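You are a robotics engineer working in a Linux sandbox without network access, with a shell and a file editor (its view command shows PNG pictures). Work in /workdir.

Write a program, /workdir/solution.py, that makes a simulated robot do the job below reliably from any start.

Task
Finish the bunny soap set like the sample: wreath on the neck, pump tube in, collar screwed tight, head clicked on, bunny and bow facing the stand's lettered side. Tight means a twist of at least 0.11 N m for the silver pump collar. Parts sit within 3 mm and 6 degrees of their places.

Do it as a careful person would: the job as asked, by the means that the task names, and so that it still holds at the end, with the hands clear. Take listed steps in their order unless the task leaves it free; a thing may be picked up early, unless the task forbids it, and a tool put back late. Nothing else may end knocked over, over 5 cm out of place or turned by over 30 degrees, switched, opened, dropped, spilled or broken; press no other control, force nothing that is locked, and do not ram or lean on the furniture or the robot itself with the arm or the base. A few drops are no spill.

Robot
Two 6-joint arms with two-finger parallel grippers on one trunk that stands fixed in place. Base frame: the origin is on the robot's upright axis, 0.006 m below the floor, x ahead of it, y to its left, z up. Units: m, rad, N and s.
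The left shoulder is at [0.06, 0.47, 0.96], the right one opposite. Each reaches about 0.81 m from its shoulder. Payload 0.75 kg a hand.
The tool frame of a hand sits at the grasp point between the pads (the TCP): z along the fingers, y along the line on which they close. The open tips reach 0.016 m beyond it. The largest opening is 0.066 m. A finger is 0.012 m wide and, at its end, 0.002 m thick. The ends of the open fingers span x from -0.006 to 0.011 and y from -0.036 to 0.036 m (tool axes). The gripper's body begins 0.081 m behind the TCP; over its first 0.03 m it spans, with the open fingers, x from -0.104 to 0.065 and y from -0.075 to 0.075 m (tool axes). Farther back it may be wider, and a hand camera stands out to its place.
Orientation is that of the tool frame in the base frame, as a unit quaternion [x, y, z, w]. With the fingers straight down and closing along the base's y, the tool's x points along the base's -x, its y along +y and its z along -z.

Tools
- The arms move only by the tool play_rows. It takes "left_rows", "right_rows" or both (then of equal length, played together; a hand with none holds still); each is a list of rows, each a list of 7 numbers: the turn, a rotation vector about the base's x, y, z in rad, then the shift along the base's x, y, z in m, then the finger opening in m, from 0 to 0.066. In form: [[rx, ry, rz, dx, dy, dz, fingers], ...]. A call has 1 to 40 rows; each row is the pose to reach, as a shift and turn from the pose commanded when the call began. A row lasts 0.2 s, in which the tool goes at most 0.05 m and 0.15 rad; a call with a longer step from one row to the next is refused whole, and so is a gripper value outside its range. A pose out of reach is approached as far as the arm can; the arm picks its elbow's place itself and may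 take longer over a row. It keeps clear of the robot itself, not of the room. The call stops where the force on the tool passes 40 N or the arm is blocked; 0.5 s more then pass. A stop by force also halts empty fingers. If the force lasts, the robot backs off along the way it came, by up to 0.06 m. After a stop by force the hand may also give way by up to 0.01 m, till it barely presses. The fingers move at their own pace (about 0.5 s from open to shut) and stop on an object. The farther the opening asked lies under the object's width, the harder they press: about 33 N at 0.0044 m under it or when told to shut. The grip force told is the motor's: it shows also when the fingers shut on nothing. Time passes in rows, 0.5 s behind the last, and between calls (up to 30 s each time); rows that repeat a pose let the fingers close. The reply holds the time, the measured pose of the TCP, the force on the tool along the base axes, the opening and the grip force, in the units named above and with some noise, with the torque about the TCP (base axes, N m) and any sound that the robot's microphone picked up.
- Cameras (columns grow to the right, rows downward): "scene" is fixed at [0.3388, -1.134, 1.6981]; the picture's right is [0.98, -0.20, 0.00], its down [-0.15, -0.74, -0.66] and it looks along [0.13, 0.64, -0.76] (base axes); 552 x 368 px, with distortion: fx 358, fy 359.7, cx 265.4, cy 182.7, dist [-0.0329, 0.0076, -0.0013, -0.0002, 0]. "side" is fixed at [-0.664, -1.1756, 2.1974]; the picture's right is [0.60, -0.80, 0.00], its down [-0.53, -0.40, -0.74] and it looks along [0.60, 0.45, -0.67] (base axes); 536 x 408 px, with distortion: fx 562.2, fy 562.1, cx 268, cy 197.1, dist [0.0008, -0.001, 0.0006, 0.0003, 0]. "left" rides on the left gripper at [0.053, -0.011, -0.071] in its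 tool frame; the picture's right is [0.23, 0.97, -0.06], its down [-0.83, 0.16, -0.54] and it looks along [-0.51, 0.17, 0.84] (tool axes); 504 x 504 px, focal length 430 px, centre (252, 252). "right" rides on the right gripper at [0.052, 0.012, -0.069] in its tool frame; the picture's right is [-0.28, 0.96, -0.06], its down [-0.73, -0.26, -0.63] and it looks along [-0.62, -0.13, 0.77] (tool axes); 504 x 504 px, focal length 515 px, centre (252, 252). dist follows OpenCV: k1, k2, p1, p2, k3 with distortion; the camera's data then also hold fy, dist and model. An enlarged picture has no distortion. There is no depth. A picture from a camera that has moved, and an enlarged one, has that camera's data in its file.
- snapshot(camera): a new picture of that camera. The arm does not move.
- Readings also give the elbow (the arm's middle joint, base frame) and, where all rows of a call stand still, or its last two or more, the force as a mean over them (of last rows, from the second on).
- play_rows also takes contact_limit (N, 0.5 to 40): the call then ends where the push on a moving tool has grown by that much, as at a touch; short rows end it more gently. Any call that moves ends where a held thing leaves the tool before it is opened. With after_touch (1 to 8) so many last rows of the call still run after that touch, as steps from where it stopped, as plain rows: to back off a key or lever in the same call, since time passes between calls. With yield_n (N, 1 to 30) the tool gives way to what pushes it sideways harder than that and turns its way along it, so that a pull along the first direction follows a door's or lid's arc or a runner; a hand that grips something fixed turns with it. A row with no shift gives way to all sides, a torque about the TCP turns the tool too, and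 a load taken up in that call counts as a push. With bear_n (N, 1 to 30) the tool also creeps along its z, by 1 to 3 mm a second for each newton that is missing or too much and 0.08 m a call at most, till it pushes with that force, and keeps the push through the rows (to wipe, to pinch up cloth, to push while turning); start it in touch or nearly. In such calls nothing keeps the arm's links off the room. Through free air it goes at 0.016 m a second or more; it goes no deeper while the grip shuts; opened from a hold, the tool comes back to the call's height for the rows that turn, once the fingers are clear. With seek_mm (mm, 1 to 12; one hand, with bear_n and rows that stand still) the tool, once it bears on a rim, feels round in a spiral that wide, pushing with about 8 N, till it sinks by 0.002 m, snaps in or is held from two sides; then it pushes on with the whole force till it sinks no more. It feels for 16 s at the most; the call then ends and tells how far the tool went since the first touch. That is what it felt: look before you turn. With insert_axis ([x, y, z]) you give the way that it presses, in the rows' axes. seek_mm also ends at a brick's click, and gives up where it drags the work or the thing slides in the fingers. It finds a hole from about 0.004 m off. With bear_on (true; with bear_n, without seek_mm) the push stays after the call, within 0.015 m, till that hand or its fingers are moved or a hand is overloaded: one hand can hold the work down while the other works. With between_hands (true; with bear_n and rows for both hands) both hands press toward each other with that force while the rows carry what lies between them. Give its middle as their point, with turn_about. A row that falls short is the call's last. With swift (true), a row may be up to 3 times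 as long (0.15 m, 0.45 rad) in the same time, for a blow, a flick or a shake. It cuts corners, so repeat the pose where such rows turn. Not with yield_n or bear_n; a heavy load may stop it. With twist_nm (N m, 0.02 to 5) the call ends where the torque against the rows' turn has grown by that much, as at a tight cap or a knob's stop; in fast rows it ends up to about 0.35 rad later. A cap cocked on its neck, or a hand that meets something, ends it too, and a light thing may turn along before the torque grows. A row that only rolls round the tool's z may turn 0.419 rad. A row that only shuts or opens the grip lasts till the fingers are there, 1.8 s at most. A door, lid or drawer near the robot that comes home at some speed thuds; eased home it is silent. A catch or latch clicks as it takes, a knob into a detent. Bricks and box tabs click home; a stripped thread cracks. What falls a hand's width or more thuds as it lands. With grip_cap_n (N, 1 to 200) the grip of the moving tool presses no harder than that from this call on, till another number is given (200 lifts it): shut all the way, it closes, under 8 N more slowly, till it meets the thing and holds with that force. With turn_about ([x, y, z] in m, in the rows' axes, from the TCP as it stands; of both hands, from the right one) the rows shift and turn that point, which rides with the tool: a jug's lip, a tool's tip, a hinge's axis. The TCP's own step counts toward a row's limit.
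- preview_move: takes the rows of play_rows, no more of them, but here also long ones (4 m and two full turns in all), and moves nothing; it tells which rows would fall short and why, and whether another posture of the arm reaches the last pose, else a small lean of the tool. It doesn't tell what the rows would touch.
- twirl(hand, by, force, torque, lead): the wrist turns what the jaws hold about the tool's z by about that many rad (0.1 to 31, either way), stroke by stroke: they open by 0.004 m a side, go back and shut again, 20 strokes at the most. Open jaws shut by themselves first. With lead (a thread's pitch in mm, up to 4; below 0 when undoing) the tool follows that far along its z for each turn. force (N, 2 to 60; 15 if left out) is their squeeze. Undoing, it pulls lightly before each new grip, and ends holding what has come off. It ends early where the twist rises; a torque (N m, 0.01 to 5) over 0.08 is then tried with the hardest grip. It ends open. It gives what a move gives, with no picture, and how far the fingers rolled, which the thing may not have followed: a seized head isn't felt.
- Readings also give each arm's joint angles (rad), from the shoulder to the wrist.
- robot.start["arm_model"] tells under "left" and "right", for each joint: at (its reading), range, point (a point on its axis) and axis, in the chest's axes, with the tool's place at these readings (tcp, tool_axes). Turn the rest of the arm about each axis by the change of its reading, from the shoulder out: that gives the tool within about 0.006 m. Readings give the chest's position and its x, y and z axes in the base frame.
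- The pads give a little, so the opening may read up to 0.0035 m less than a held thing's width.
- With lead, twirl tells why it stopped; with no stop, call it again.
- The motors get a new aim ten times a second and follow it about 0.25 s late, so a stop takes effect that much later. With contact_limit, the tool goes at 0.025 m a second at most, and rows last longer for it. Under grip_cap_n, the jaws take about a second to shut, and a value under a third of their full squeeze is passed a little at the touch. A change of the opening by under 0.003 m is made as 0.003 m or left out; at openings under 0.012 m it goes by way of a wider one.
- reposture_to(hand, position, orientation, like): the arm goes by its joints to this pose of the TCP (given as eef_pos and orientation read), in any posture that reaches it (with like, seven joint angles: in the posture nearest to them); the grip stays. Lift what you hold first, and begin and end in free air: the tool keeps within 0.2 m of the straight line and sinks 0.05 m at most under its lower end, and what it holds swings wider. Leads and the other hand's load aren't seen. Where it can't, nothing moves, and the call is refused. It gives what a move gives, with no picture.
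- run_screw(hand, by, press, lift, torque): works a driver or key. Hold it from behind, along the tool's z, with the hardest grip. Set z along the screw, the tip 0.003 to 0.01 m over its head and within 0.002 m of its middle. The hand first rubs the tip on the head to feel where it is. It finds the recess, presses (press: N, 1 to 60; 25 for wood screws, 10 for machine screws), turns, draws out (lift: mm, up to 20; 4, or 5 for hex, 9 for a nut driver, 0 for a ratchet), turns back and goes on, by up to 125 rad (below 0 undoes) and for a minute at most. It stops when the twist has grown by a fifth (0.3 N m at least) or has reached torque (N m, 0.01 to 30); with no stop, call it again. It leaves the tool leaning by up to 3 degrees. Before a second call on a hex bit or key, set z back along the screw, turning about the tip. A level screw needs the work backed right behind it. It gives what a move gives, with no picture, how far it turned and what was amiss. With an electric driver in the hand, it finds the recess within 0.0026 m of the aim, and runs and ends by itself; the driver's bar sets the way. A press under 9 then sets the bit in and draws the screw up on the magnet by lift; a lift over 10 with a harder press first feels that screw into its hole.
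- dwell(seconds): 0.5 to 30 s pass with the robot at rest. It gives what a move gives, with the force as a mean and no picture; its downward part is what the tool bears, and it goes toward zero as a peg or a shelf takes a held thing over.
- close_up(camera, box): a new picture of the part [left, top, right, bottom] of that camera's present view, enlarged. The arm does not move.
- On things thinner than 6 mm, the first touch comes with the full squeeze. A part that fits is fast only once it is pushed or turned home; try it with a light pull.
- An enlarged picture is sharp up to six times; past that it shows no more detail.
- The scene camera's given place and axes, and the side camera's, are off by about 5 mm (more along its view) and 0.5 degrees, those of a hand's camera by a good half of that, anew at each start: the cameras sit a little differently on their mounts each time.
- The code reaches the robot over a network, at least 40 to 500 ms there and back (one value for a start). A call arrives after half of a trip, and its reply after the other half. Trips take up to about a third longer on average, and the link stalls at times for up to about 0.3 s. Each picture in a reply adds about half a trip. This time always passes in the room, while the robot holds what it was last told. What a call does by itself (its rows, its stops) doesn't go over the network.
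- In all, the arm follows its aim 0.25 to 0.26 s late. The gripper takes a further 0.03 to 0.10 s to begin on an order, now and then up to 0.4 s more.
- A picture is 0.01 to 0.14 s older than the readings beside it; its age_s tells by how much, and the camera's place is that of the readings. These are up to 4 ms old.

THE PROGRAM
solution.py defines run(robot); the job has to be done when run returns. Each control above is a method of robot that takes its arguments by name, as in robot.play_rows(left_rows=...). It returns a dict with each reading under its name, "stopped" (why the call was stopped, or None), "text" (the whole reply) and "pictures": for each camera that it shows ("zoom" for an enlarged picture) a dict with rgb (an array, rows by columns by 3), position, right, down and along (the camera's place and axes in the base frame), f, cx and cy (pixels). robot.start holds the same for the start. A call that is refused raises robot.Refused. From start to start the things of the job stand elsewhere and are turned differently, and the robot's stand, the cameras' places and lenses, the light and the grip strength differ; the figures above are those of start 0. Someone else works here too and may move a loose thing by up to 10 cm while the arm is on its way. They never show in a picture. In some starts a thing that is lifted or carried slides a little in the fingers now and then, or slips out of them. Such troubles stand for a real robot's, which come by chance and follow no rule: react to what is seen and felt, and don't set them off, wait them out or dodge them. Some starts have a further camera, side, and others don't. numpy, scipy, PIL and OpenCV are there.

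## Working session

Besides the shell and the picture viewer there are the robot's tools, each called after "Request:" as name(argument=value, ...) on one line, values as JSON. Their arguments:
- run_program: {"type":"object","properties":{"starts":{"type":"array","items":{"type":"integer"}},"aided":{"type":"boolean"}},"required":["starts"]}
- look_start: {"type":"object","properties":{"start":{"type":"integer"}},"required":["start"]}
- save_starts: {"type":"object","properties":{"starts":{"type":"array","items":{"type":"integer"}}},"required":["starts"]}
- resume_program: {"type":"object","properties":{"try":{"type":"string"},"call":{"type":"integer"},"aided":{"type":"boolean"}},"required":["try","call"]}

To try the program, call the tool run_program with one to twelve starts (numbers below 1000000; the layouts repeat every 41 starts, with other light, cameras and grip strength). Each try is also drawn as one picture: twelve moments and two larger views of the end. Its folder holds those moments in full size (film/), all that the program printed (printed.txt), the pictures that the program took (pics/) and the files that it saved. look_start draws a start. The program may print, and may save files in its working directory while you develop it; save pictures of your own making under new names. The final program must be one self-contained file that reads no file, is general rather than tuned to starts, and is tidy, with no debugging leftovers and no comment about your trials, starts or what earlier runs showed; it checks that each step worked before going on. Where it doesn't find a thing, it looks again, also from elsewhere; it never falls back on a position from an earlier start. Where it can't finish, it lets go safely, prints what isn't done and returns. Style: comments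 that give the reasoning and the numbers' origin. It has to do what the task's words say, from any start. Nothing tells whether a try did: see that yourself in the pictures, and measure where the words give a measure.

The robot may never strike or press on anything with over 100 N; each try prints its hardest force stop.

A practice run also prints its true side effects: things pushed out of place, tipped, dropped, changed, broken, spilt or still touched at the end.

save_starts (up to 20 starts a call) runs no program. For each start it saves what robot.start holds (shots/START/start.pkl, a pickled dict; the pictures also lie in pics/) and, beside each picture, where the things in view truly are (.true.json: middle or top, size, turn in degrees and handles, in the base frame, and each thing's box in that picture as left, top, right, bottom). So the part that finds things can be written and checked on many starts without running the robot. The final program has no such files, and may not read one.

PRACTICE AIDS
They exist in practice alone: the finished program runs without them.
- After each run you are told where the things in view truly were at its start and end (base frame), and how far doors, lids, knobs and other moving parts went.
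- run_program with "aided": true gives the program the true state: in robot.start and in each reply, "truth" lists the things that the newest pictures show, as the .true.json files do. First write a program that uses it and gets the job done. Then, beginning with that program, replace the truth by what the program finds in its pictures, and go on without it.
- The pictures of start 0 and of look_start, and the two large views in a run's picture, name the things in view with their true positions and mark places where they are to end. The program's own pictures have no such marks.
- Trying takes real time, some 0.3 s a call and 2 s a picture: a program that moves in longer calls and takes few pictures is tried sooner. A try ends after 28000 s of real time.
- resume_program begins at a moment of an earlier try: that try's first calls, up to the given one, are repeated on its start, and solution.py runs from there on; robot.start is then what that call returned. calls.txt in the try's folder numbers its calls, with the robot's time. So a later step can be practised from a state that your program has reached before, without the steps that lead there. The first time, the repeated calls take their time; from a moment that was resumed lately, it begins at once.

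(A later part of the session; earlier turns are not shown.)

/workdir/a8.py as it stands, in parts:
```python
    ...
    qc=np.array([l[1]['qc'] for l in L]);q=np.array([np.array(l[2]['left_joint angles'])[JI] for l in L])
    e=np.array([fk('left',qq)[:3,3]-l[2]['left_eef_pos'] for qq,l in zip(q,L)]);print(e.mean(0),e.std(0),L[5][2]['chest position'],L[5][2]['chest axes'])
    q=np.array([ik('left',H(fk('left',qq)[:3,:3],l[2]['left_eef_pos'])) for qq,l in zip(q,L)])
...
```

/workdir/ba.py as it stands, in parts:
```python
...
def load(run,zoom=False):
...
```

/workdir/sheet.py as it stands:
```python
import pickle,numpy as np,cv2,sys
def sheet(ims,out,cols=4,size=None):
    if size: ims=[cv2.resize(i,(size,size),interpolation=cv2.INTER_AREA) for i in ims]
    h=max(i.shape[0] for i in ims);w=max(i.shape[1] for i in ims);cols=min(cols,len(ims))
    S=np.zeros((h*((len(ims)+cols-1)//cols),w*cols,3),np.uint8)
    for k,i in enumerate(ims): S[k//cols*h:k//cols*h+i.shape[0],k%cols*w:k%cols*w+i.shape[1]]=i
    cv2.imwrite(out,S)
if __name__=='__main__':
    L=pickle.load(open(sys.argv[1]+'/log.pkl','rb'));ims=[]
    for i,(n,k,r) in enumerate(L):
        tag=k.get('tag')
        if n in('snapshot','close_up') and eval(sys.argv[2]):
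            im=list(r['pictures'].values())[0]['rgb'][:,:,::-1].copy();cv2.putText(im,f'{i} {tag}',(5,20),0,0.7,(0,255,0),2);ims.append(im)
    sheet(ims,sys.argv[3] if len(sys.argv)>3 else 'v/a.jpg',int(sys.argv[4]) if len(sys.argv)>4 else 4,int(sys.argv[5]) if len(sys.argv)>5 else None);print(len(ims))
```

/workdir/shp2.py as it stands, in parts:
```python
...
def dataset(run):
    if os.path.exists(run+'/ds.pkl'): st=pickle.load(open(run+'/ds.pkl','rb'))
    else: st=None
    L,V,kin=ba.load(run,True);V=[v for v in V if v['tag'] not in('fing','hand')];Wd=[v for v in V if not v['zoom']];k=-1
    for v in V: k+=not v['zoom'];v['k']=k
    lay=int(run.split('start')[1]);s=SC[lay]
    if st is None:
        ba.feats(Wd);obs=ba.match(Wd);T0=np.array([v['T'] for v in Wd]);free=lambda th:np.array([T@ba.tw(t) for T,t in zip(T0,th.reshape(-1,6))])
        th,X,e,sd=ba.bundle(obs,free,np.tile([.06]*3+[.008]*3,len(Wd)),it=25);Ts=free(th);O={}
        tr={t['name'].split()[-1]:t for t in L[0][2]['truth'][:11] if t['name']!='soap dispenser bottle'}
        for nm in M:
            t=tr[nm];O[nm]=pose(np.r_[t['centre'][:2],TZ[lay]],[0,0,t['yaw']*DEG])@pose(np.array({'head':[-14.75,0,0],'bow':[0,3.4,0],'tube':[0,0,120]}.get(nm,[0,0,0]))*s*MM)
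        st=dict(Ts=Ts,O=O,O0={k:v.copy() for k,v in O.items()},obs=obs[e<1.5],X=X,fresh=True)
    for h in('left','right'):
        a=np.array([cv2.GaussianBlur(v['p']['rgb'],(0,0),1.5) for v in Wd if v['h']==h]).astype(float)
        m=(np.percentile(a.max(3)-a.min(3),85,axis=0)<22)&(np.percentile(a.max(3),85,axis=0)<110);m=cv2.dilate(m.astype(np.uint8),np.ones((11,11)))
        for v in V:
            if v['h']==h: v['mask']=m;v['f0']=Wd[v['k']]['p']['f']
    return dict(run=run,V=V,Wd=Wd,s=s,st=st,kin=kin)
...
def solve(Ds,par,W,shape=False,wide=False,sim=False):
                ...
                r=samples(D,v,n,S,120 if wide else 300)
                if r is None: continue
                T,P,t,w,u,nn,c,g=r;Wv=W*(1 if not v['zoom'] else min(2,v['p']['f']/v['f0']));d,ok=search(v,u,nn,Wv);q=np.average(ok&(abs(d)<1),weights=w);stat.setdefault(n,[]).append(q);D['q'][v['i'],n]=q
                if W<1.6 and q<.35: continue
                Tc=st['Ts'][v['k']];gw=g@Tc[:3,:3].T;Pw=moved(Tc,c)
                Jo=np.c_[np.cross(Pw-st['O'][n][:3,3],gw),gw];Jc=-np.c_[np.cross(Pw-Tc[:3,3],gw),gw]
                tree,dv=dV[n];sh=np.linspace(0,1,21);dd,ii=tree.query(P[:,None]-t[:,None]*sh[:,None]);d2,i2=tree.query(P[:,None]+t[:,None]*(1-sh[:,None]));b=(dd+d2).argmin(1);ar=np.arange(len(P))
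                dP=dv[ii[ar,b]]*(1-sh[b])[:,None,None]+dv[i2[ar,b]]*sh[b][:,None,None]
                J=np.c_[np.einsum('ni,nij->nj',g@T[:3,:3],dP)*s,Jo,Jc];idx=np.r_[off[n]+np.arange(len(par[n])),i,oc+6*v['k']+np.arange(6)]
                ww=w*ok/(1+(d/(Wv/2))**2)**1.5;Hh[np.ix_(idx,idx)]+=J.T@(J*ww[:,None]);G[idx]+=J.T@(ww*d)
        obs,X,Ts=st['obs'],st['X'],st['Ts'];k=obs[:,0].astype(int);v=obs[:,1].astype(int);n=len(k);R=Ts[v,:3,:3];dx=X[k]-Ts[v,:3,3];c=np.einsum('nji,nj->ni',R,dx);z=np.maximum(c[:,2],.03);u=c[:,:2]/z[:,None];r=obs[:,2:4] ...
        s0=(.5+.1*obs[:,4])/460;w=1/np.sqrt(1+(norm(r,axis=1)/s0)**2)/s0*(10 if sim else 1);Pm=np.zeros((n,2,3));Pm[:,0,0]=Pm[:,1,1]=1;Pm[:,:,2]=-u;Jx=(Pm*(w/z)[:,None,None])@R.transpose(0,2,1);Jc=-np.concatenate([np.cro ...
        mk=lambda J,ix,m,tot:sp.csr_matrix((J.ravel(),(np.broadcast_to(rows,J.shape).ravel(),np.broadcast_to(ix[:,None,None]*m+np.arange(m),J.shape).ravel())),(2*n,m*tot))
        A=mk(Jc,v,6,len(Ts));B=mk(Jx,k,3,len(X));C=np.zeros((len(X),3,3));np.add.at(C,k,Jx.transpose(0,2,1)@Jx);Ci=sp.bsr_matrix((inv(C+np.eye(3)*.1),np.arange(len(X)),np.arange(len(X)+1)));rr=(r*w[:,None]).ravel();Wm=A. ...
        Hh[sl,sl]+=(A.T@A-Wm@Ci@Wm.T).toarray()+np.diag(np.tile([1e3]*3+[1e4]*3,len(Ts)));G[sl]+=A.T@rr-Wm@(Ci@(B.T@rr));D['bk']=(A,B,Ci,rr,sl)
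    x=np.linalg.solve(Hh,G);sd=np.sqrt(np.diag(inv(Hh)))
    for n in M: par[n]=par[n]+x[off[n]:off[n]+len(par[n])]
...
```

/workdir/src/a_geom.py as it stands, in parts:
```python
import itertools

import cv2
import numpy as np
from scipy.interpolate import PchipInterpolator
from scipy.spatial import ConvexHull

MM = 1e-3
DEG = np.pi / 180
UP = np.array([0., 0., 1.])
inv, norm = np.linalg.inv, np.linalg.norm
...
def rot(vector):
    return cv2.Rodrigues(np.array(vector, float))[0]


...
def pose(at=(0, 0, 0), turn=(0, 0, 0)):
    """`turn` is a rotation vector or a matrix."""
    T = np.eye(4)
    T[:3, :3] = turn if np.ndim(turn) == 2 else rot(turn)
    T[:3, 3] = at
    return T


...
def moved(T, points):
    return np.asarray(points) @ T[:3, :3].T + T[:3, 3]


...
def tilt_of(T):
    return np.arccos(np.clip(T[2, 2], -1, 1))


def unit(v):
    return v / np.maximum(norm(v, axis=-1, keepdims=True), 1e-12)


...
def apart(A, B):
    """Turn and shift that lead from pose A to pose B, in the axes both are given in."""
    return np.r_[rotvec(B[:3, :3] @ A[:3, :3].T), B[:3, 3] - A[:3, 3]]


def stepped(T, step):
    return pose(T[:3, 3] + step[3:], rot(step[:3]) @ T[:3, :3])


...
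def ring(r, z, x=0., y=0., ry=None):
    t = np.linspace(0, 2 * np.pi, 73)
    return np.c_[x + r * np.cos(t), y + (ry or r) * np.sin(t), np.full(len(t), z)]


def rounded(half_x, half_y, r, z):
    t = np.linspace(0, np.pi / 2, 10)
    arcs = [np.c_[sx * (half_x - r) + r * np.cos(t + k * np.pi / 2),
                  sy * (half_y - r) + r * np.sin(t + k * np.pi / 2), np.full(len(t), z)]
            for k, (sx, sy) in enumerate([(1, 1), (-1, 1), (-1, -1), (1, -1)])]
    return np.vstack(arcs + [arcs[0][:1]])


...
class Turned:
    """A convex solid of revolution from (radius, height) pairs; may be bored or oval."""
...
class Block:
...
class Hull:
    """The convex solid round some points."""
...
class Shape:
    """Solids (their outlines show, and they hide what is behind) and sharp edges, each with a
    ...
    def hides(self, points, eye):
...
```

View /workdir/v/a.jpg

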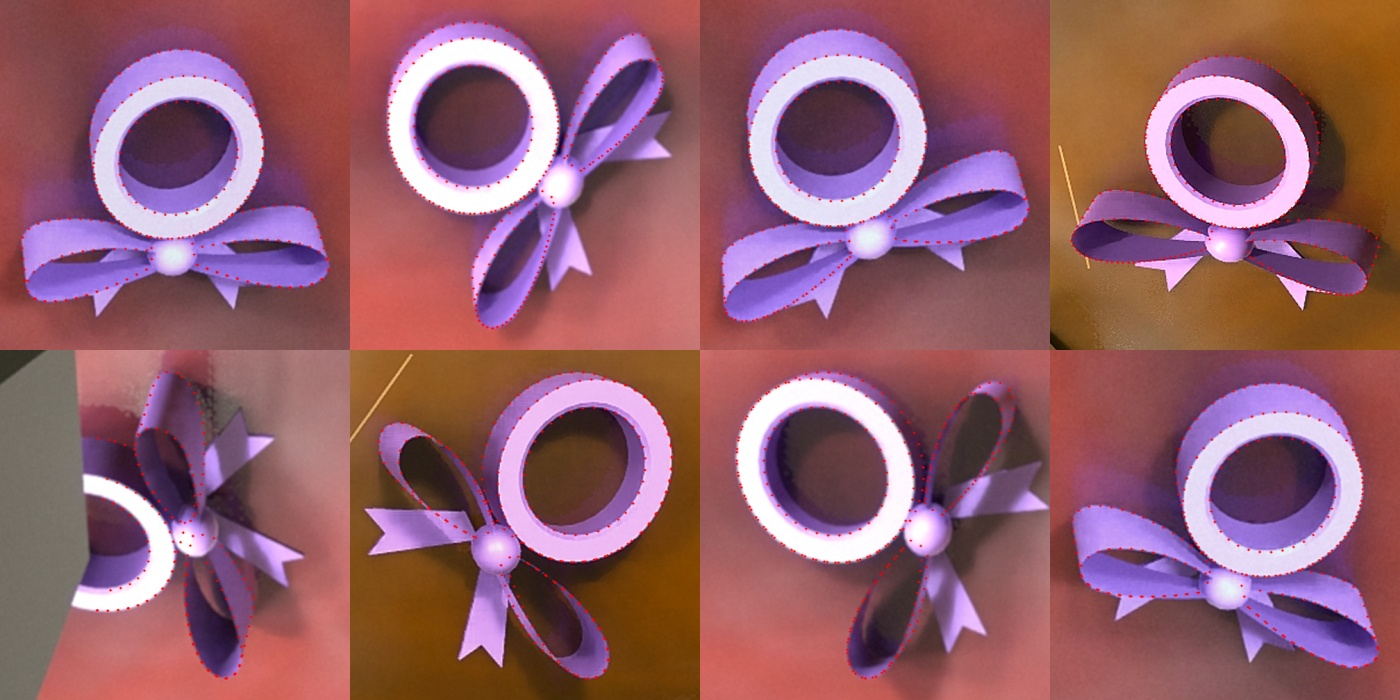

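```bash
cd /workdir && cat > src/b_parts.py <<'E'


# ----------------------------------------------------------------------------------------------
# The parts of this kind of set. The measures are photogrammetric, in mm at nominal size; one
# common factor, found in the pictures, gives the size of the set at hand.
# ----------------------------------------------------------------------------------------------

BELLY = smooth([(18.2, 18), (23.1, 26), (26.3, 34), (28.8, 42), (29.35, 50), (28.7, 62), (27.4, 75),
                (26.6, 86)])
# The bunny's outline on the unrolled belly: mm round from the front, and height.
BUNNY = np.array([(-10, 53), (-8, 54.4), (-5.6, 54.8), (-7.2, 59.4), (-7.6, 64.8), (-10.6, 66),
                  (-11.2, 68.4), (-9.6, 73), (-7, 76.4), (-7.4, 79.4), (-10.2, 81.2), (-9.4, 83.8),
                  (-5.4, 85.4), (.4, 84.6), (3, 87.8), (7.4, 89), (5, 85), (10.8, 83.8), (9, 82),
                  (1.8, 81.4), (2.2, 75.4), (6, 69.4), (9, 64.4), (9.6, 58.4), (11.6, 56),
                  (9.8, 52.8), (1, 52), (-10, 53)])
BOTTLE_RECESS, SOAP_RECESS = -32., 34.  # along the stand
RECESS_FLOOR, STAND_TOP, PLINTH, NECK_TOP, HOLDER_TOP = 10., 16., 12., 126., 120.


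def on_belly(around, z):
    r, angle = np.interp(z, BELLY[:, 1], BELLY[:, 0]), around / 29
    return np.stack([r * np.sin(angle), -r * np.cos(angle), z], -1)


def bow_loop(side, inner_z, outer_z):
    t = np.linspace(.15, np.pi - .15, 17)
    out = np.sin(t)
    return np.c_[side * 21.05 * out, -14 - .9 * out + 6.66 * np.cos(t) * out ** .87,
                 inner_z + (outer_z - inner_z) * out]


SHAPES = {
    'bottle': Shape(
        [(Turned(smooth([(19.8, 0), (21.8, 1.5), (22.2, 4), (21.7, 7), (20.7, 10), (18, 16)])), 1),
         (Turned(BELLY), 1),
         (Turned(smooth([(24, 88), (27.1, 91), (28.1, 94), (27.1, 97), (23.2, 100), (15.3, 103)])), 1),
         (Turned([(12.6, 103.7), (12.6, NECK_TOP)], bore=10.4), 1)],
        [(ring(12.6, NECK_TOP), .5), (ring(10.4, NECK_TOP), 1.5)]),
    'wreath': Shape(
        [(Turned([(26.5, 0), (26.5, 2)], bore=13.65), 0), (Turned([(29, 2), (29, 9)], bore=19), 0)],
        [(ring(13.65, 2), 1), (ring(13.65, 0), .3)]),
    'tube': Shape(
        [(Turned([(12.2, 0), (12.2, 2)]), 1), (Turned([(7.4, 2), (7.4, 14.5), (5.85, 16)]), .5),
         (Turned([(3.8, 16), (3.8, 36), (2.75, 37)]), 1), (Turned([(7, -28), (7, 0)]), .3),
         (Turned([(2.5, -114), (2.5, -28)]), 1)],
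        [(ring(12.2, 2), .3), (ring(7.4, 14.5), .3), (ring(3.8, 36), .3)]),
    'collar': Shape(
        [(Turned([(16.56, 0), (16.56, 14.8), (15.34, 16)], bore=8), .3)],
        [(ring(8, 16), 1), (ring(15.34, 16), 1), (ring(16.56, 14.8), .3)]),
    'bow': Shape(
        [(Turned([(11.56, 0), (11.56, 9)], bore=8.1), 1)]
        + [(Hull(bow_loop(side, 8.7, 14), bow_loop(side, 4.4, .1)), .7) for side in (-1, 1)],
        [(ring(8.1, 9), 1), (ring(11.56, 9), 1)] + [(bow_loop(side, 8.7, 14), .5) for side in (-1, 1)]),
    'head': Shape(
        [(Turned([(11.1, 0), (11.1, 15.3), (9.5, 17.7)]), .2),
         (Turned([(2.55, 10), (2.55, 36)], place=pose((0, 0, 14.9), (0, 92.4 * DEG, 0))), .6)],
        [(ring(9.5, 17.7), 1)]),
    'soap': Shape(
        [(Turned(smooth([(20, 0), (23.7, 1.5), (25.1, 4), (25, 10), (25.1, 16), (22.9, 18.5), (22, 20)]),
                 oval=.709), 1)],
        [(ring(22, 20, ry=15.6), .3)]),
    'stand': Shape(
        [(Block(70.15, 38.15, 0, STAND_TOP, 12.4), .5)],
        [(rounded(70.15, 38.15, 12.4, STAND_TOP), 1), (ring(23.3, STAND_TOP, BOTTLE_RECESS), 1),
         (ring(26.5, STAND_TOP, SOAP_RECESS, ry=19.6), 1)]),
    'holder': Shape(
        [(Block(20.1, 20.1, 4, HOLDER_TOP, .3), 1), (Block(34, 34, 0, 3.2, .3), .3)],
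        [(rounded(20.1, 20.1, .3, HOLDER_TOP), .5)]),
}


def drum(r, bottom, top, x=0.):
    return x, 0, r, r, r, bottom, top


# The room that each thing takes, for keeping clear of it. Boxes with rounded corners:
# middle x, y, half length, half width, corner radius, bottom, top.
BULK = {
    'bottle': [drum(22.2, 0, 26), drum(29.3, 26, 101), drum(12.6, 101, NECK_TOP)],
    'wreath': [drum(29.5, 0, 11)],
    'tube': [drum(12.2, 0, 2), drum(7.4, -30, 16), drum(3.8, -114, 37)],
    'collar': [drum(16.7, 0, 16)],
    'bow': [drum(11.6, 0, 9), (0, -14.5, 21, 4, 4, 0, 14)],
    'head': [drum(11.1, 0, 18), (22, 0, 19, 3, 3, 10, 18)],
    'soap': [(0, 0, 25, 17.7, 17.7, 0, 20)],
    'stand': [(0, 0, 70, 38, 12, 0, STAND_TOP)],
    'holder': [(0, 0, 20, 20, 1, 0, HOLDER_TOP), (0, 0, 34, 34, 1, 0, 4)],
    'sample': [(0, 0, 75, 43, 8, 0, 43), drum(30, 0, 165, BOTTLE_RECESS), (-17, 0, 27, 12, 12, 0, 201)],
}


def finger(side, opening, z, extra=0.):
    """A finger's cross-section at the tool's z (mm): a wedge, 10 by 1.5 mm at its tip."""
    back = (16 - z) / 30
    return [(x, side * (opening / MM / 2 + y), z)
            for x in (-1.4 - 10.5 * back - extra, 8.6 + 5.7 * back + extra)
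            for y in (2.9 * back - extra, 1.5 + min(13.8 * back, 22) + extra)]


def finger_shape(opening):
    """The outer 30 mm of both fingers. Their roots only serve to hide the cut."""
    return Shape([(Hull(finger(side, opening, a, extra), finger(side, opening, b, extra)), weight)
                  for side in (-1, 1) for a, b, extra, weight in [(16, -14, 0, 1), (-13, -40, 1, 0)]])
E
cat > src/c_kin.py <<'E'


# ----------------------------------------------------------------------------------------------
# The arms' geometry (from robot.start['arm_model'])
# ----------------------------------------------------------------------------------------------

SIGN = {'left': -1, 'right': 1}  # the left arm counts its rolls the other way
SHOULDER = {side: np.array([.06, -sign * .47, .96]) for side, sign in SIGN.items()}
UPPER_ARM, CRANK, FOREARM, HAND = .30594, .1974, .3, .2
# The joints' ranges less a margin. The elbow and the wrist also stay clear of their straight
# positions, where a small step of the tool needs a large one of the joints.
LOWEST = np.array([-1.2, -.9, .56, -1.9, .3, -2.95])
HIGHEST = np.array([1.75, 1.19, 2.6, 1.9, 2.14, 2.95])


def links(side, q):
    """The elbow's and the wrist's place, and the tool's pose, at the joint angles q."""
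    s = SIGN[side]
    out = np.array([np.cos(q[0]), s * np.sin(q[0]), 0])
    elbow = SHOULDER[side] + UPPER_ARM * (out * np.sin(q[1] + CRANK) + UP * np.cos(q[1] + CRANK))
    R = rot((0, 0, s * q[0])) @ rot((0, q[1] + q[2], 0))
    wrist = elbow + FOREARM * R[:, 2]
    R = R @ rot((0, 0, s * q[3])) @ rot((0, q[4], 0)) @ rot((0, 0, s * q[5]))
    return elbow, wrist, pose(wrist + HAND * R[:, 2], R)


def forward(side, q):
    return links(side, q)[2]


def inverse(side, T):
    """The joint angles, elbow up, that give the tool's pose T; None if it is too far."""
    s = SIGN[side]
    wrist = T[:3, 3] - HAND * T[:3, 2] - SHOULDER[side]
    reach, heading = norm(wrist), np.arctan2(wrist[1], wrist[0])
    if not .1 < reach < UPPER_ARM + FOREARM:
        return None
    bend = np.arccos((reach ** 2 - UPPER_ARM ** 2 - FOREARM ** 2) / (2 * UPPER_ARM * FOREARM))
    lean = np.arccos(wrist[2] / reach) - np.arctan2(FOREARM * np.sin(bend), UPPER_ARM + FOREARM * np.cos(bend))
    R = (rot((0, 0, heading)) @ rot((0, lean + bend, 0))).T @ T[:3, :3]
    return np.array([s * heading, lean - CRANK, bend + CRANK, s * np.arctan2(R[1, 2], R[0, 2]),
                     tilt_of(R), s * np.arctan2(R[2, 1], -R[2, 0])])


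def arm_jacobian(side, q):
    T = forward(side, q)
    return np.transpose([apart(T, forward(side, q + step)) / 1e-5 for step in np.eye(6) * 1e-5])


class Posture:
    """What a reply tells of one arm."""

    def __init__(self, reply, side):
        self.side = side
        self.q = np.delete(np.array(reply[side + '_joint angles'], float), 2)  # the third is a dummy
        self.read = pose(reply[side + '_eef_pos'], Rotation.from_quat(reply[side + '_orientation']).as_matrix())
        self.finer = inv(forward(side, self.q)) @ self.read  # the pose is read finer than the joints
        self.opening, self.squeeze = reply[side + '_opening'], reply[side + '_gripper_force']
        self.force, self.torque = np.array(reply[side + '_contact_force']), np.array(reply[side + '_wrist_torque'])


def camera_pose(picture):
    axes = np.transpose([picture['right'], picture['down'], picture['along']])
    return pose(picture['position'], Rotation.from_matrix(axes).as_matrix())
E
cat > src/d_belief.py <<'E'


# ----------------------------------------------------------------------------------------------
# Where everything is: one Kalman filter for the things, the table and the arms' own errors
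# ----------------------------------------------------------------------------------------------

def spread(tilt=0., turn=0., across=0., along=0.):
    """Standard deviations of a pose: degrees about x and y, about z; mm along x and y, along z."""
    return np.array([tilt * DEG, tilt * DEG, turn * DEG, across * MM, across * MM, along * MM])


def small(step):
    return pose(step[3:], step[:3])


class Belief:
    """The fits have about 1 mm of play, while the hands lie millimetres and degrees from their
    readings. So each arm gets a shifted base, joint offsets, a shifted camera and a `flex` that
    fades as it moves on; every picture of a known part corrects these along with the part."""

    FLEX = spread(.07, .07, .25, .3)
    WORK = pose((.3, 0, .9))  # the base's error is counted about the middle of the work

    def __init__(self, start):
        self.x, self.P = np.zeros(0), np.zeros((0, 0))
        self.slots, self.parent, self.origin = {}, {}, {}
        self.postures = {side: Posture(start, side) for side in SIGN}
        self.mounts = {side: inv(self.postures[side].read) @ camera_pose(start['pictures'][side])
                       for side in SIGN}
        self.add('size', [.05], 1.)
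        self.add('table', [.008], .76)
        for side in SIGN:
            self.add(side + ' base', spread(.6, .5, 5, 5))
            self.add(side + ' joints', [.015, .015, .02, .045, .045, .045])
            self.add(side + ' mount', spread(.2, .2, 3.2, 3.2))
            self.add(side + ' flex', self.FLEX)

    def __getitem__(self, name):
        return self.x[self.slots[name]]

    def add(self, name, sigma, value=0.):
        self.slots[name] = slice(len(self.x), len(self.x) + len(sigma))
        self.x = np.r_[self.x, np.full(len(sigma), value)]
        self.P = block_diag(self.P, np.diag(np.square(sigma)))

    @property
    def mm(self):
        """Metres per nominal millimetre of the parts."""
        return self['size'][0] * MM

    @property
    def table(self):
        return self['table'][0]

    def up(self, height, x=0.):
        return pose((x * self.mm, 0, height * self.mm))

    def base(self, side):
        return self.WORK @ small(self[side + ' base']) @ pose(-self.WORK[:3, 3])

    def tool(self, posture):
        side = posture.side
        return (self.base(side) @ forward(side, posture.q + self[side + ' joints']) @ posture.finer
                @ small(self[side + ' flex']))

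    def mount(self, side):
        return self.mounts[side] @ small(self[side + ' mount'])

    def camera(self, posture):
        return self.tool(posture) @ self.mount(posture.side)

    def where(self, name):
        """The true pose of a thing, of a hand ('left', 'right') or of the room (None)."""
        if name is None:
            return np.eye(4)
        if name in SIGN:
            return self.tool(self.postures[name])
        return self.where(self.parent[name]) @ self.origin[name] @ small(self[name])

    def between(self, frame, name):
        return inv(self.where(frame)) @ self.where(name)

    def riders(self, name):
        """All that rides on a thing or in a hand."""
        direct = [other for other, parent in self.parent.items() if parent == name]
        return direct + [rider for other in direct for rider in self.riders(other)]

    def read(self, reply):
        for side in SIGN:
            before, self.postures[side] = self.postures[side], Posture(reply, side)
            keep = np.exp(-norm((self.postures[side].q - before.q) * [1, 1, 1, 1, 1, .4]))
            slot = self.slots[side + ' flex']
            self.x[slot] *= keep
            self.P[slot] *= keep
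            self.P[:, slot] *= keep
            self.P[slot, slot] += np.diag(self.FLEX ** 2) * (1 - keep ** 2)

    def slope(self, function):
        """How function() changes with the state."""
        value, x, columns = function(), self.x, []
        for step in np.eye(len(x)) * 1e-6:
            self.x = x + step
            columns.append((function() - value) / 1e-6)
        self.x = x
        return np.transpose(columns)

    def put(self, name, parent, function, sigma=spread()):
        """From now on `name` rides on `parent`, at the pose function(), give or take sigma."""
        if name not in self.slots:
            self.add(name, spread())
        T, slot = function(), self.slots[name]
        F = np.eye(len(self.x))
        F[slot] = self.slope(lambda: apart(np.eye(4), inv(T) @ function()))
        self.P = F @ self.P @ F.T
        self.x[slot], self.parent[name], self.origin[name] = 0, parent, T
        self.loosen(name, sigma)

    def hand_over(self, name, parent, sigma=spread()):
        self.put(name, parent, lambda: self.between(parent, name), sigma)

    def put_on_table(self, name, T, sigma):
        height = (T[2, 3] - self.table) / self.mm
        self.put(name, None, lambda: pose((*T[:2, 3], self.table + height * self.mm), T[:3, :3]), sigma)

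    def loosen(self, name, sigma, about=None):
        """The thing may have moved by sigma, in its own axes or those of the pose `about`."""
        A = np.eye(4) if about is None else inv(self.where(name)) @ about
        R, slot = A[:3, :3], self.slots[name]
        G = np.block([[R, 0 * R], [np.cross(A[:3, 3], R.T).T, R]]) * sigma
        self.P[slot, slot] += G @ G.T

    def forget(self, name):
        self.parent.pop(name, None)

    def correct(self, slope, before, change, after):
        """Something with this slope and the covariance `before` was found off by `change`, and is
        now known with the covariance `after`."""
        gain = np.linalg.solve(before, slope @ self.P).T
        self.x = self.x + gain @ change
        self.P = self.P - gain @ (before - after) @ gain.T
        self.P = (self.P + self.P.T) / 2

    def settle(self, function, sigma):
        """function() is known to be zero, give or take sigma."""
        slope, noise = self.slope(function), np.diag(np.square(sigma))
        self.correct(slope, slope @ self.P @ slope.T + noise, -function(), 0 * noise)

    def doubt(self, function):
        slope = self.slope(function)
        return np.sqrt(np.diag(slope @ self.P @ slope.T))
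E
cat > src/e_vision.py <<'E'


# ----------------------------------------------------------------------------------------------
# Matching a shape's outline to the edges in a picture
# ----------------------------------------------------------------------------------------------

class Picture:
    """A hand camera's picture. `free` is 1 where the hand's own fingers are not."""

    def __init__(self, rgb, f, centre, posture, free):
        self.rgb, self.f, self.centre, self.posture, self.free = rgb, f, np.array(centre), posture, free
        self.copies = {0: self}

    def reduced(self, factor):
        """A smaller copy, in steps of a half octave."""
        steps = int(np.clip(np.round(-2 * np.log2(factor)), 0, 7))
        if steps not in self.copies:
            n = round(len(self.rgb) * 2 ** (-steps / 2))
            rgb, free = (cv2.resize(a, (n, n), interpolation=cv2.INTER_AREA) for a in (self.rgb, self.free))
            k = n / len(self.rgb)
            self.copies[steps] = Picture(rgb, self.f * k, self.centre * k, self.posture, np.float32(free > .99))
        return self.copies[steps]

    def pixels(self, points):
        return points[..., :2] / np.maximum(points[..., 2:], .004) * self.f + self.centre - .5

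    def shows(self, pixels):
        x, y = np.clip(np.round(pixels).astype(int), 0, len(self.free) - 1).T
        return (self.free[y, x] > 0) & (pixels > 2).all(1) & (pixels < len(self.free) - 3).all(1)

    @cached_property
    def smooth(self):
        return cv2.GaussianBlur(np.float32(self.rgb), (0, 0), .8)

    @cached_property
    def edges(self):
        return edge_field(self.smooth) * self.free[..., None]

    def slide(self, pixels, normals, weights, reach):
        """The agreement of an outline with the edges, for each shift of up to `reach` pixels."""
        field = np.pad(np.dstack([self.edges, self.free]), ((2 * reach,) * 2,) * 2 + ((0, 0),))
        windows = np.lib.stride_tricks.sliding_window_view(field, (2 * reach + 1,) * 2, (0, 1))
        corner = np.round(pixels).astype(int) + reach
        near = ((corner >= 0) & (corner < len(windows))).all(1)
        patches = windows[corner[near, 1], corner[near, 0]]
        agreed = np.tensordot(np.float32(doubled(normals) * weights[:, None])[near], patches[:, :2], 2)
        shown = np.tensordot(np.float32(weights[near]), patches[:, 2], 1)
        return agreed / np.maximum(shown, .7 * shown.max() + 1e-6)

    def agreement(self, pixels, normals, weights):
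        """About 0.9 where the whole outline lies on sharp edges, 0 on chance ones."""
        agreed = np.sum(sample(self.edges, pixels[None])[0] * doubled(normals), 1)
        return agreed @ weights / max(weights @ self.shows(pixels), 1e-6)

    def offsets(self, pixels, normals, reach):
        """How far along each normal the likeliest edge lies, and whether there is one."""
        steps = np.arange(-2.5 * reach - 2, 2.5 * reach + 2.01, .5)
        lines = pixels[:, None] + normals[:, None] * steps[:, None]
        beside = 1.5 * normals[:, None, ::-1] * [1, -1]
        colours = sum(sample(self.smooth, lines + k * beside, cv2.INTER_CUBIC) for k in (-1, 0, 1)) / 3
        rise = norm(colours[:, 2:] - colours[:, :-2], axis=2)
        a, b, c = rise[:, :-2], rise[:, 1:-1], rise[:, 2:]
        peak = (b > a) & (b >= c) & (b > 2.5)  # grey levels a pixel: just over the grain
        offset = steps[2:-2] + peak * .25 * (c - a) / np.maximum(2 * b - a - c, 1e-6)
        likely = peak * np.minimum(b, 20) * np.exp(-.5 * (offset / reach) ** 2)
        return offset[np.arange(len(pixels)), likely.argmax(1)], likely.max(1) > 0


def sample(image, pixels, method=cv2.INTER_LINEAR):
    return cv2.remap(image, np.float32(pixels), None, method, borderMode=cv2.BORDER_REPLICATE)


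def doubled(normals):
    """Directions with their angle doubled, so that dark-to-light and light-to-dark count alike."""
    x, y = normals.T
    return np.c_[x * x - y * y, 2 * x * y]


def edge_field(image):
    """Thinned colour edges as doubled directions. Their strength levels off from 6 grey levels a
    pixel on: white on white has to count nearly as much as white on the dark table."""
    gx, gy = cv2.Sobel(image, -1, 1, 0) / 8, cv2.Sobel(image, -1, 0, 1) / 8
    field = np.dstack([(gx * gx - gy * gy).sum(2), 2 * (gx * gy).sum(2)])
    power, angle = norm(field, axis=2), np.arctan2(field[..., 1], field[..., 0]) / 2
    grid, across = np.dstack(np.indices(power.shape)[::-1]), np.dstack([np.cos(angle), np.sin(angle)])
    ridge = (power >= sample(power, grid + across)) & (power >= sample(power, grid - across))
    return 3 * cv2.GaussianBlur(field * (ridge / (power + 36))[..., None], (0, 0), 1.2)


class Sighting:
    """A shape as a camera should see it: at pose T in the camera's axes, `mm` metres to its
    millimetre, behind some (shape, pose) blockers. A `change` is a turn, a shift and a growth."""

    def __init__(self, shape, T, mm, blockers=()):
        self.shape, self.T, self.mm, self.blockers = shape, T, mm, blockers

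    def outline(self, count, change=np.zeros(7)):
        eye = inv(stepped(self.T, change[:6]))[:3, 3] / self.mm
        points, tangents, weights = self.shape.outline(eye, count)
        seen = ~self.shape.hides(points, eye)
        for shape, T in self.blockers:
            seen &= ~shape.hides(moved(inv(T) @ self.T, points * self.mm) / self.mm, inv(T)[:3, 3] / self.mm)
        return points[seen], tangents[seen], weights[seen]

    def project(self, picture, outline, change=np.zeros(7)):
        """Pixels and normals of the outline, and how the pixels move with a further change."""
        T = stepped(self.T, change[:6])
        arms = outline[0] @ T[:3, :3].T * self.mm * (1 + change[6])
        points, tangents = arms + T[:3, 3], outline[1] @ T[:3, :3].T
        depth = np.maximum(points[:, 2:], .004)
        flat = points[:, :2] / depth
        normals = unit(tangents[:, :2] - flat * tangents[:, 2:])[:, ::-1] * [-1, 1]
        shift = np.dstack([np.tile(np.eye(2), (len(flat), 1, 1)), -flat]) * picture.f / depth[..., None]
        motion = np.dstack([np.cross(arms[:, None], shift), shift, shift @ arms[..., None]])
        return picture.pixels(points), normals, motion

    def guesses(self, picture, outline, C):
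        """The changes, out of the covariance C, that lay the outline on most edges."""
        pixels, normals, motion = self.project(picture, outline)
        shown = picture.shows(pixels)
        G = motion[shown].mean(0)
        S = G @ C @ G.T + np.eye(2)
        reach = int(min(3.3 * np.sqrt(np.linalg.eigvalsh(S)[1]), 45))
        shifts = np.dstack(np.mgrid[-reach:reach + 1, -reach:reach + 1][::-1])
        unlikely = .006 * np.sum(shifts @ inv(S) * shifts, 2)
        # Sliding covers the shift in the picture. What else can happen to the outline is drawn by lot.
        rest = C - C @ G.T @ inv(S) @ G @ C
        J = np.einsum('ni,nij->nj', normals, motion)[shown]
        count = int(min(4 * np.mean(np.sum(J @ rest * J, 1)), 60))
        draws = np.random.default_rng(0).standard_normal((count, 7)) @ np.linalg.cholesky(rest).T * 1.2
        found = []
        for change in [np.zeros(7), *draws]:
            turned = self.outline(180, change) if norm(change[:3]) > .2 else outline
            scores = picture.slide(*self.project(picture, turned, change)[:2], turned[2], reach) - unlikely
            change[3:5] += np.linalg.solve(G[:, 3:5], shifts.reshape(-1, 2)[scores.argmax()])
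            found.append((scores.max(), change))
        return [change for _, change in sorted(found, key=lambda f: -f[0])[:3]]

    def refine(self, stages, change, C):
        """Draws the outline onto the nearest edges, in ever finer (picture, reach) stages."""
        for k, (picture, reach) in enumerate(stages):
            if k % 3 == 0:
                outline = self.outline(320, change)
                if len(outline[0]) < 8:
                    return 0, change, C
            pixels, normals, motion = self.project(picture, outline, change)
            offsets, found = picture.offsets(pixels, normals, reach)
            weights = outline[2] * picture.shows(pixels)
            # Neighbours err together: the outline counts as 25 points, each good to half a pixel.
            weights = weights * found / (1 + (2 * offsets / reach) ** 2) ** 1.5 * 100 / max(weights.sum(), 80)
            J = np.einsum('ni,nij->nj', normals, motion)
            after = inv(J.T * weights @ J + inv(C))
            change = change + after @ (J.T @ (weights * offsets) - inv(C) @ change)
        scores = [picture.agreement(*self.project(picture, outline, change)[:2], outline[2])
                  for picture, _ in stages[2:4]]
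        return np.mean(scores), change, after

    def match(self, picture, C):
        """Agreement, change and its covariance; None if too little of the shape is in view."""
        outline = self.outline(180)
        pixels = self.project(picture, outline)[0]
        shown = picture.shows(pixels)
        if shown.sum() < 14:
            return None
        per_mm = picture.f * self.mm / moved(self.T, outline[0][shown].mean(0) * self.mm)[2]
        coarse = np.clip(40 / norm(pixels[shown].std(0)), 1 / per_mm, 2 / per_mm)
        fine = min(1, 5 / per_mm)  # the shapes are not known better than a fifth of a millimetre
        stages = [(picture.reduced(factor), reach) for factor, reach in
                  [(coarse, 2.5), (coarse, 2), (coarse, 1.5), (np.sqrt(coarse * fine), 1.5), (fine, 1.5), (fine, 1.2)]]
        fits = [self.refine(stages, guess, C) for guess in self.guesses(stages[0][0], outline, C)]
        return max(fits, key=lambda fit: fit[0] - .003 * fit[1] @ inv(C) @ fit[1])


class Eyes:
    """Takes the hand cameras' pictures and feeds what they show to the belief."""

    SIDE = 504  # pixels
    # What one picture can be off by however well it matches: turn, shift, growth.
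    FLOOR = np.diag(np.square([.006, .006, .006, .1 * MM, .1 * MM, .15 * MM, .003]))

    def __init__(self, robot, belief):
        self.robot, self.belief = robot, belief
        self.f = {side: robot.start['pictures'][side]['f'] for side in SIGN}

    def frame(self, side, opening, f=None, centre=(SIDE / 2, SIDE / 2)):
        """An empty picture that knows where the fingers are in it."""
        picture = Picture(None, f or self.f[side], centre, self.belief.postures[side],
                          np.ones((self.SIDE, self.SIDE), np.float32))
        to_camera = inv(self.belief.mount(side))
        for which in (-1, 1):
            tip, middle, root = (np.array(finger(which, opening, z, .5)) for z in (16.6, -30, -60))
            for corners in [(tip, middle), (middle, root, root + (14, 0, 16))]:  # a bulge near the root
                pixels = picture.pixels(moved(to_camera, np.vstack(corners) * MM))
                cv2.fillConvexPoly(picture.free, cv2.convexHull(np.int32(np.round(pixels))), 0)
        return picture

    def take(self, side, box=None):
        if box is None:
            shot = self.robot.snapshot(camera=side)['pictures'][side]
        else:
            shot = self.robot.close_up(camera=side, box=box)['pictures']['zoom']
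        picture = self.frame(side, self.belief.postures[side].opening, shot['f'], (shot['cx'], shot['cy']))
        picture.rgb = np.asarray(shot['rgb'])
        return picture

    def close_up(self, side, name, margin=8 * MM):
        """A picture enlarged round a thing; None if that is out of view."""
        frame = self.frame(side, self.belief.postures[side].opening)
        sighting = self.sighting(name, self.belief.camera(frame.posture))
        pixels = sighting.project(frame, sighting.outline(180))[0]
        pixels = pixels[frame.shows(pixels)]
        if len(pixels) < 14:
            return None
        half = int(max(np.ptp(pixels, axis=0).max() / 2 + margin * frame.f / norm(sighting.T[:3, 3]), 42))
        if half > 170:
            return self.take(side)
        x, y = np.clip((pixels.min(0) + pixels.max(0)) / 2, half, self.SIDE - half).astype(int).tolist()
        return self.take(side, [x - half, y - half, x + half, y + half])

    def sighting(self, name, camera):
        belief = self.belief
        seen = {other: inv(camera) @ belief.where(other) for other in belief.parent if other in SHAPES}
        middles = {other: moved(T, SHAPES[other].middle * belief.mm) for other, T in seen.items()}
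        cones = {other: SHAPES[other].radius * belief.mm / norm(middle) for other, middle in middles.items()}
        blockers = [(SHAPES[other], T) for other, T in seen.items() if other != name
                    and norm(unit(middles[other]) - unit(middles[name])) < cones[other] + cones[name]]
        return Sighting(SHAPES[name], seen[name], belief.mm, blockers)

    def learn(self, picture, sighting, predict, least):
        """Matches a sighting; predict() gives its pose and size from the belief. True if it fits."""
        def change():
            T, mm = predict()
            return np.r_[apart(sighting.T, T), mm / sighting.mm - 1]

        slope = self.belief.slope(change)
        before = slope @ self.belief.P @ slope.T + self.FLOOR
        score, found, after = sighting.match(picture, before) or (0, np.zeros(7), before)
        # 40 is far out in a chi-square of 7: the thing has moved, or this is something else.
        if score < least or found @ inv(before) @ found > 40:
            return False
        self.belief.correct(slope, before, found, after)
        return True

    def measure(self, picture, name, least=.3):
        belief = self.belief
        return picture is not None and self.learn(
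            picture, self.sighting(name, belief.camera(picture.posture)),
            lambda: (inv(belief.camera(picture.posture)) @ belief.where(name), belief.mm), least)

    def measure_fingers(self, picture):
        """The fingers in their own camera's picture tell how that camera sits on the hand."""
        side, belief = picture.posture.side, self.belief
        whole = Picture(picture.rgb, picture.f, picture.centre, picture.posture, np.ones_like(picture.free))
        sighting = Sighting(finger_shape(picture.posture.opening), inv(belief.mount(side)), MM)
        return self.learn(whole, sighting, lambda: (inv(belief.mount(side)), MM), .4)

    def look(self, side, name, margin=8 * MM, least=.3):
        return self.measure(self.close_up(side, name, margin), name, least)
E
python3 - <<'E'
s=open('/workdir/src/a_geom.py').read()
s=s.replace("import itertools\n","import itertools\nfrom functools import cached_property\n").replace("from scipy.spatial import ConvexHull","from scipy.linalg import block_diag\nfrom scipy.spatial import ConvexHull\nfrom scipy.spatial.transform import Rotation")
open('/workdir/src/a_geom.py','w').write(s)
E
cat > t1.py <<'E'
import glob,pickle,sys,time
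exec(''.join(open(f).read() for f in sorted(glob.glob('src/[a-e]_*.py'))))
np.set_printoptions(precision=1,suppress=True,linewidth=200)
from sheet import sheet
L=pickle.load(open(sys.argv[1]+'/log.pkl','rb'))
class R:
    start=L[0][2]
    def snapshot(s,**k): return cur
    close_up=snapshot
B=Belief(R.start);E=Eyes(R(),B)
tr={t['name'].split()[-1]:t for t in R.start['truth'][:11] if t['name']!='soap dispenser bottle'};O={}
for nm in SHAPES:
    t=tr[nm];O[nm]=pose(np.r_[t['centre'][:2],B.table],[0,0,t['yaw']*DEG])@pose(np.array({'head':[-14.75,0,0],'bow':[0,3.4,0],'tube':[0,0,120]}.get(nm,[0,0,0]))*MM);B.put_on_table(nm,O[nm],spread(0,2,3,0))
om=Sighting.match;res=[]
def m(s,p,C):
    t=time.time();r=om(s,p,C)
    res.append('-' if r is None else f'{r[0]:.2f}/{r[1]@inv(C)@r[1]:.0f}/{time.time()-t:.1f}s');return r
Sighting.match=m
ims=[]
for fing in(1,0):
  k0=0
  for n,k,cur in L[1:]:
    if 'left_eef_pos' in cur: B.read(cur);continue
    if (k['tag']=='fing')!=fing: continue
    p=E.take(k['camera'],k.get('box'))
    if fing:
        if p.posture.opening in(.05,.02,.01,0,.03): continue
        E.measure_fingers(p);print(res[-1],B[k['camera']+' mount']*1e3);p=E.take(k['camera']);im=p.rgb[:,:,::-1].copy();im[...,2][p.free==0]=150;ims.append(im)
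    elif n=='close_up':
        ok=E.measure(p,k['tag']);k0+=1
        if k0%60<25 or not ok: print(k['camera'][0],k['tag'][:4],res[-1],'' if ok else 'NO',end=' | ')
print();print(B['size']*1e3,B.table*1e3,B['left joints']*1e3,B['right joints']*1e3)
for nm in O: print(nm,apart(O[nm],B.where(nm))[2:5]*1e3)
sheet(ims[:2]+ims[3:5],'v/a.jpg',4,350)
E
time OMP_NUM_THREADS=1 python3 t1.py runs/006_start15
```

```text
1.06/3/0.0s [ 0.6 -0.8 -0.3 -3.5 -3.6 -0.8]
0.98/0/0.0s [ 1.1 -1.4 -0.4 -3.4 -3.6 -0.9]
0.93/0/0.0s [ 1.4 -1.8 -0.4 -3.4 -3.6 -0.9]
0.93/0/0.0s [ 1.5 -1.9 -0.4 -3.4 -3.6 -0.8]
0.88/1/0.0s [ 1.4 -2.1 -0.6 -3.4 -3.6 -0.9]
1.08/0/0.0s [ 1.4 -2.1 -0.7 -3.4 -3.6 -0.9]
0.88/2/0.0s [-0.   0.3 -0.4 -0.2  0.7 -4.1]
0.79/0/0.0s [ 0.4  0.2 -0.8 -0.1  0.7 -4.2]
0.82/1/0.0s [ 0.8  0.8 -1.2 -0.2  0.7 -4.1]
0.85/1/0.0s [ 1.   1.  -1.5 -0.2  0.7 -4. ]
0.91/1/0.0s [ 1.4  0.5 -1.3 -0.1  0.8 -4. ]
0.85/0/0.0s [ 1.3  0.6 -1.4 -0.1  0.8 -4.1]
r stan 0.82/2/0.1s  | r wrea 0.91/0/0.0s  | r bow 0.83/0/0.0s  | r soap 0.93/0/0.0s  | r coll 0.84/0/0.0s  | r head 0.71/0/0.0s  | r stan 0.77/1/0.0s  | r bow 0.84/3/0.0s  | r soap 0.88/3/0.0s  | r coll 0.84/0/0.0s  | r head 0.72/1/0.0s  | r soap 0.91/1/0.0s  | r stan 0.79/1/0.0s  | r bow 0.86/3/0.0s  | r coll 0.82/0/0.0s  | r stan 0.82/3/0.0s  | r bow 0.84/0/0.0s  | r coll 0.84/1/0.0s  | r soap 0.93/1/0.0s  | r coll 0.83/0/0.0s  | r head 0.84/0/0.0s  | r soap 0.93/1/0.0s  | r stan 0.80/4/0.0s  | r bott 0.77/1/0.0s  | r head 0.77/1/0.0s  | r soap 0.90/1/0.0s  | r stan 0.85/1/0.0s  | r wrea 0.93/0/0.0s  | r bow 0.85/1/0.0s  | r coll 0.80/0/0.0s  | r coll 0.85/2/0.0s  | r soap 0.87/2/0.0s  | r head 0.80/1/0.0s  | r stan 0.85/2/0.0s  | r bott 0.80/1/0.0s  | r wrea 0.94/0/0.0s  | r bow 0.87/0/0.0s  | r coll 0.79/0/0.0s  | r bow 0.85/0/0.0s  | r soap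 0.86/1/0.0s  | r coll 0.84/0/0.0s  | r head 0.71/1/0.0s  | r soap 0.86/1/0.0s  | r coll 0.85/1/0.0s  | r head 0.77/0/0.0s  | l stan 0.86/2/0.1s  | l bott 0.78/5/0.0s  | l wrea 0.85/2/0.0s  | l stan 0.81/7/0.0s  | l head - NO | l bott 0.78/0/0.0s  | l wrea 0.81/1/0.0s  | l stan 0.82/1/0.0s  | l wrea 0.85/3/0.0s  | l bow 0.77/1/0.0s  | l stan 0.77/1/0.0s  | l coll 0.81/4/0.0s  | l head 0.75/2/0.0s  | l stan 0.77/1/0.0s  | l wrea 0.87/4/0.0s  | l bow 0.69/1/0.0s  | l bott 0.72/0/0.0s  | l wrea 0.92/2/0.0s  | l stan 0.74/0/0.0s  | l bott 0.65/1/0.0s  | l wrea 0.75/2/0.0s  | l bow 0.82/2/0.0s  | l stan 0.77/1/0.0s  | l bott 0.73/0/0.0s  | l stan 0.86/1/0.0s  | l bott 0.79/0/0.0s  | l wrea 0.83/1/0.0s  | l bow 0.90/0/0.0s  | l stan 0.79/1/0.0s  | 
[974.] 756.7659647289206 [  1.2 -14.2   2.3 -21.4   9.4  17.8] [ 10.5  -1.2   0.4 -10.2 -47.8 -22.1]
bottle [ 1.6 -0.3  0.8]
wreath [ 0.5 -0.  -0. ]
tube [ 2.6 -0.   0.1]
collar [-0.7 -0.2  0.1]
bow [4.7 0.4 0.4]
head [15.6  0.6 -0.1]
soap [ 7.7  0.9 -0.1]
stand [-1.2  0.6 -0. ]
holder [0. 0. 0.]
real	0m7.285s
user	0m6.703s
sys	0m0.707s
```

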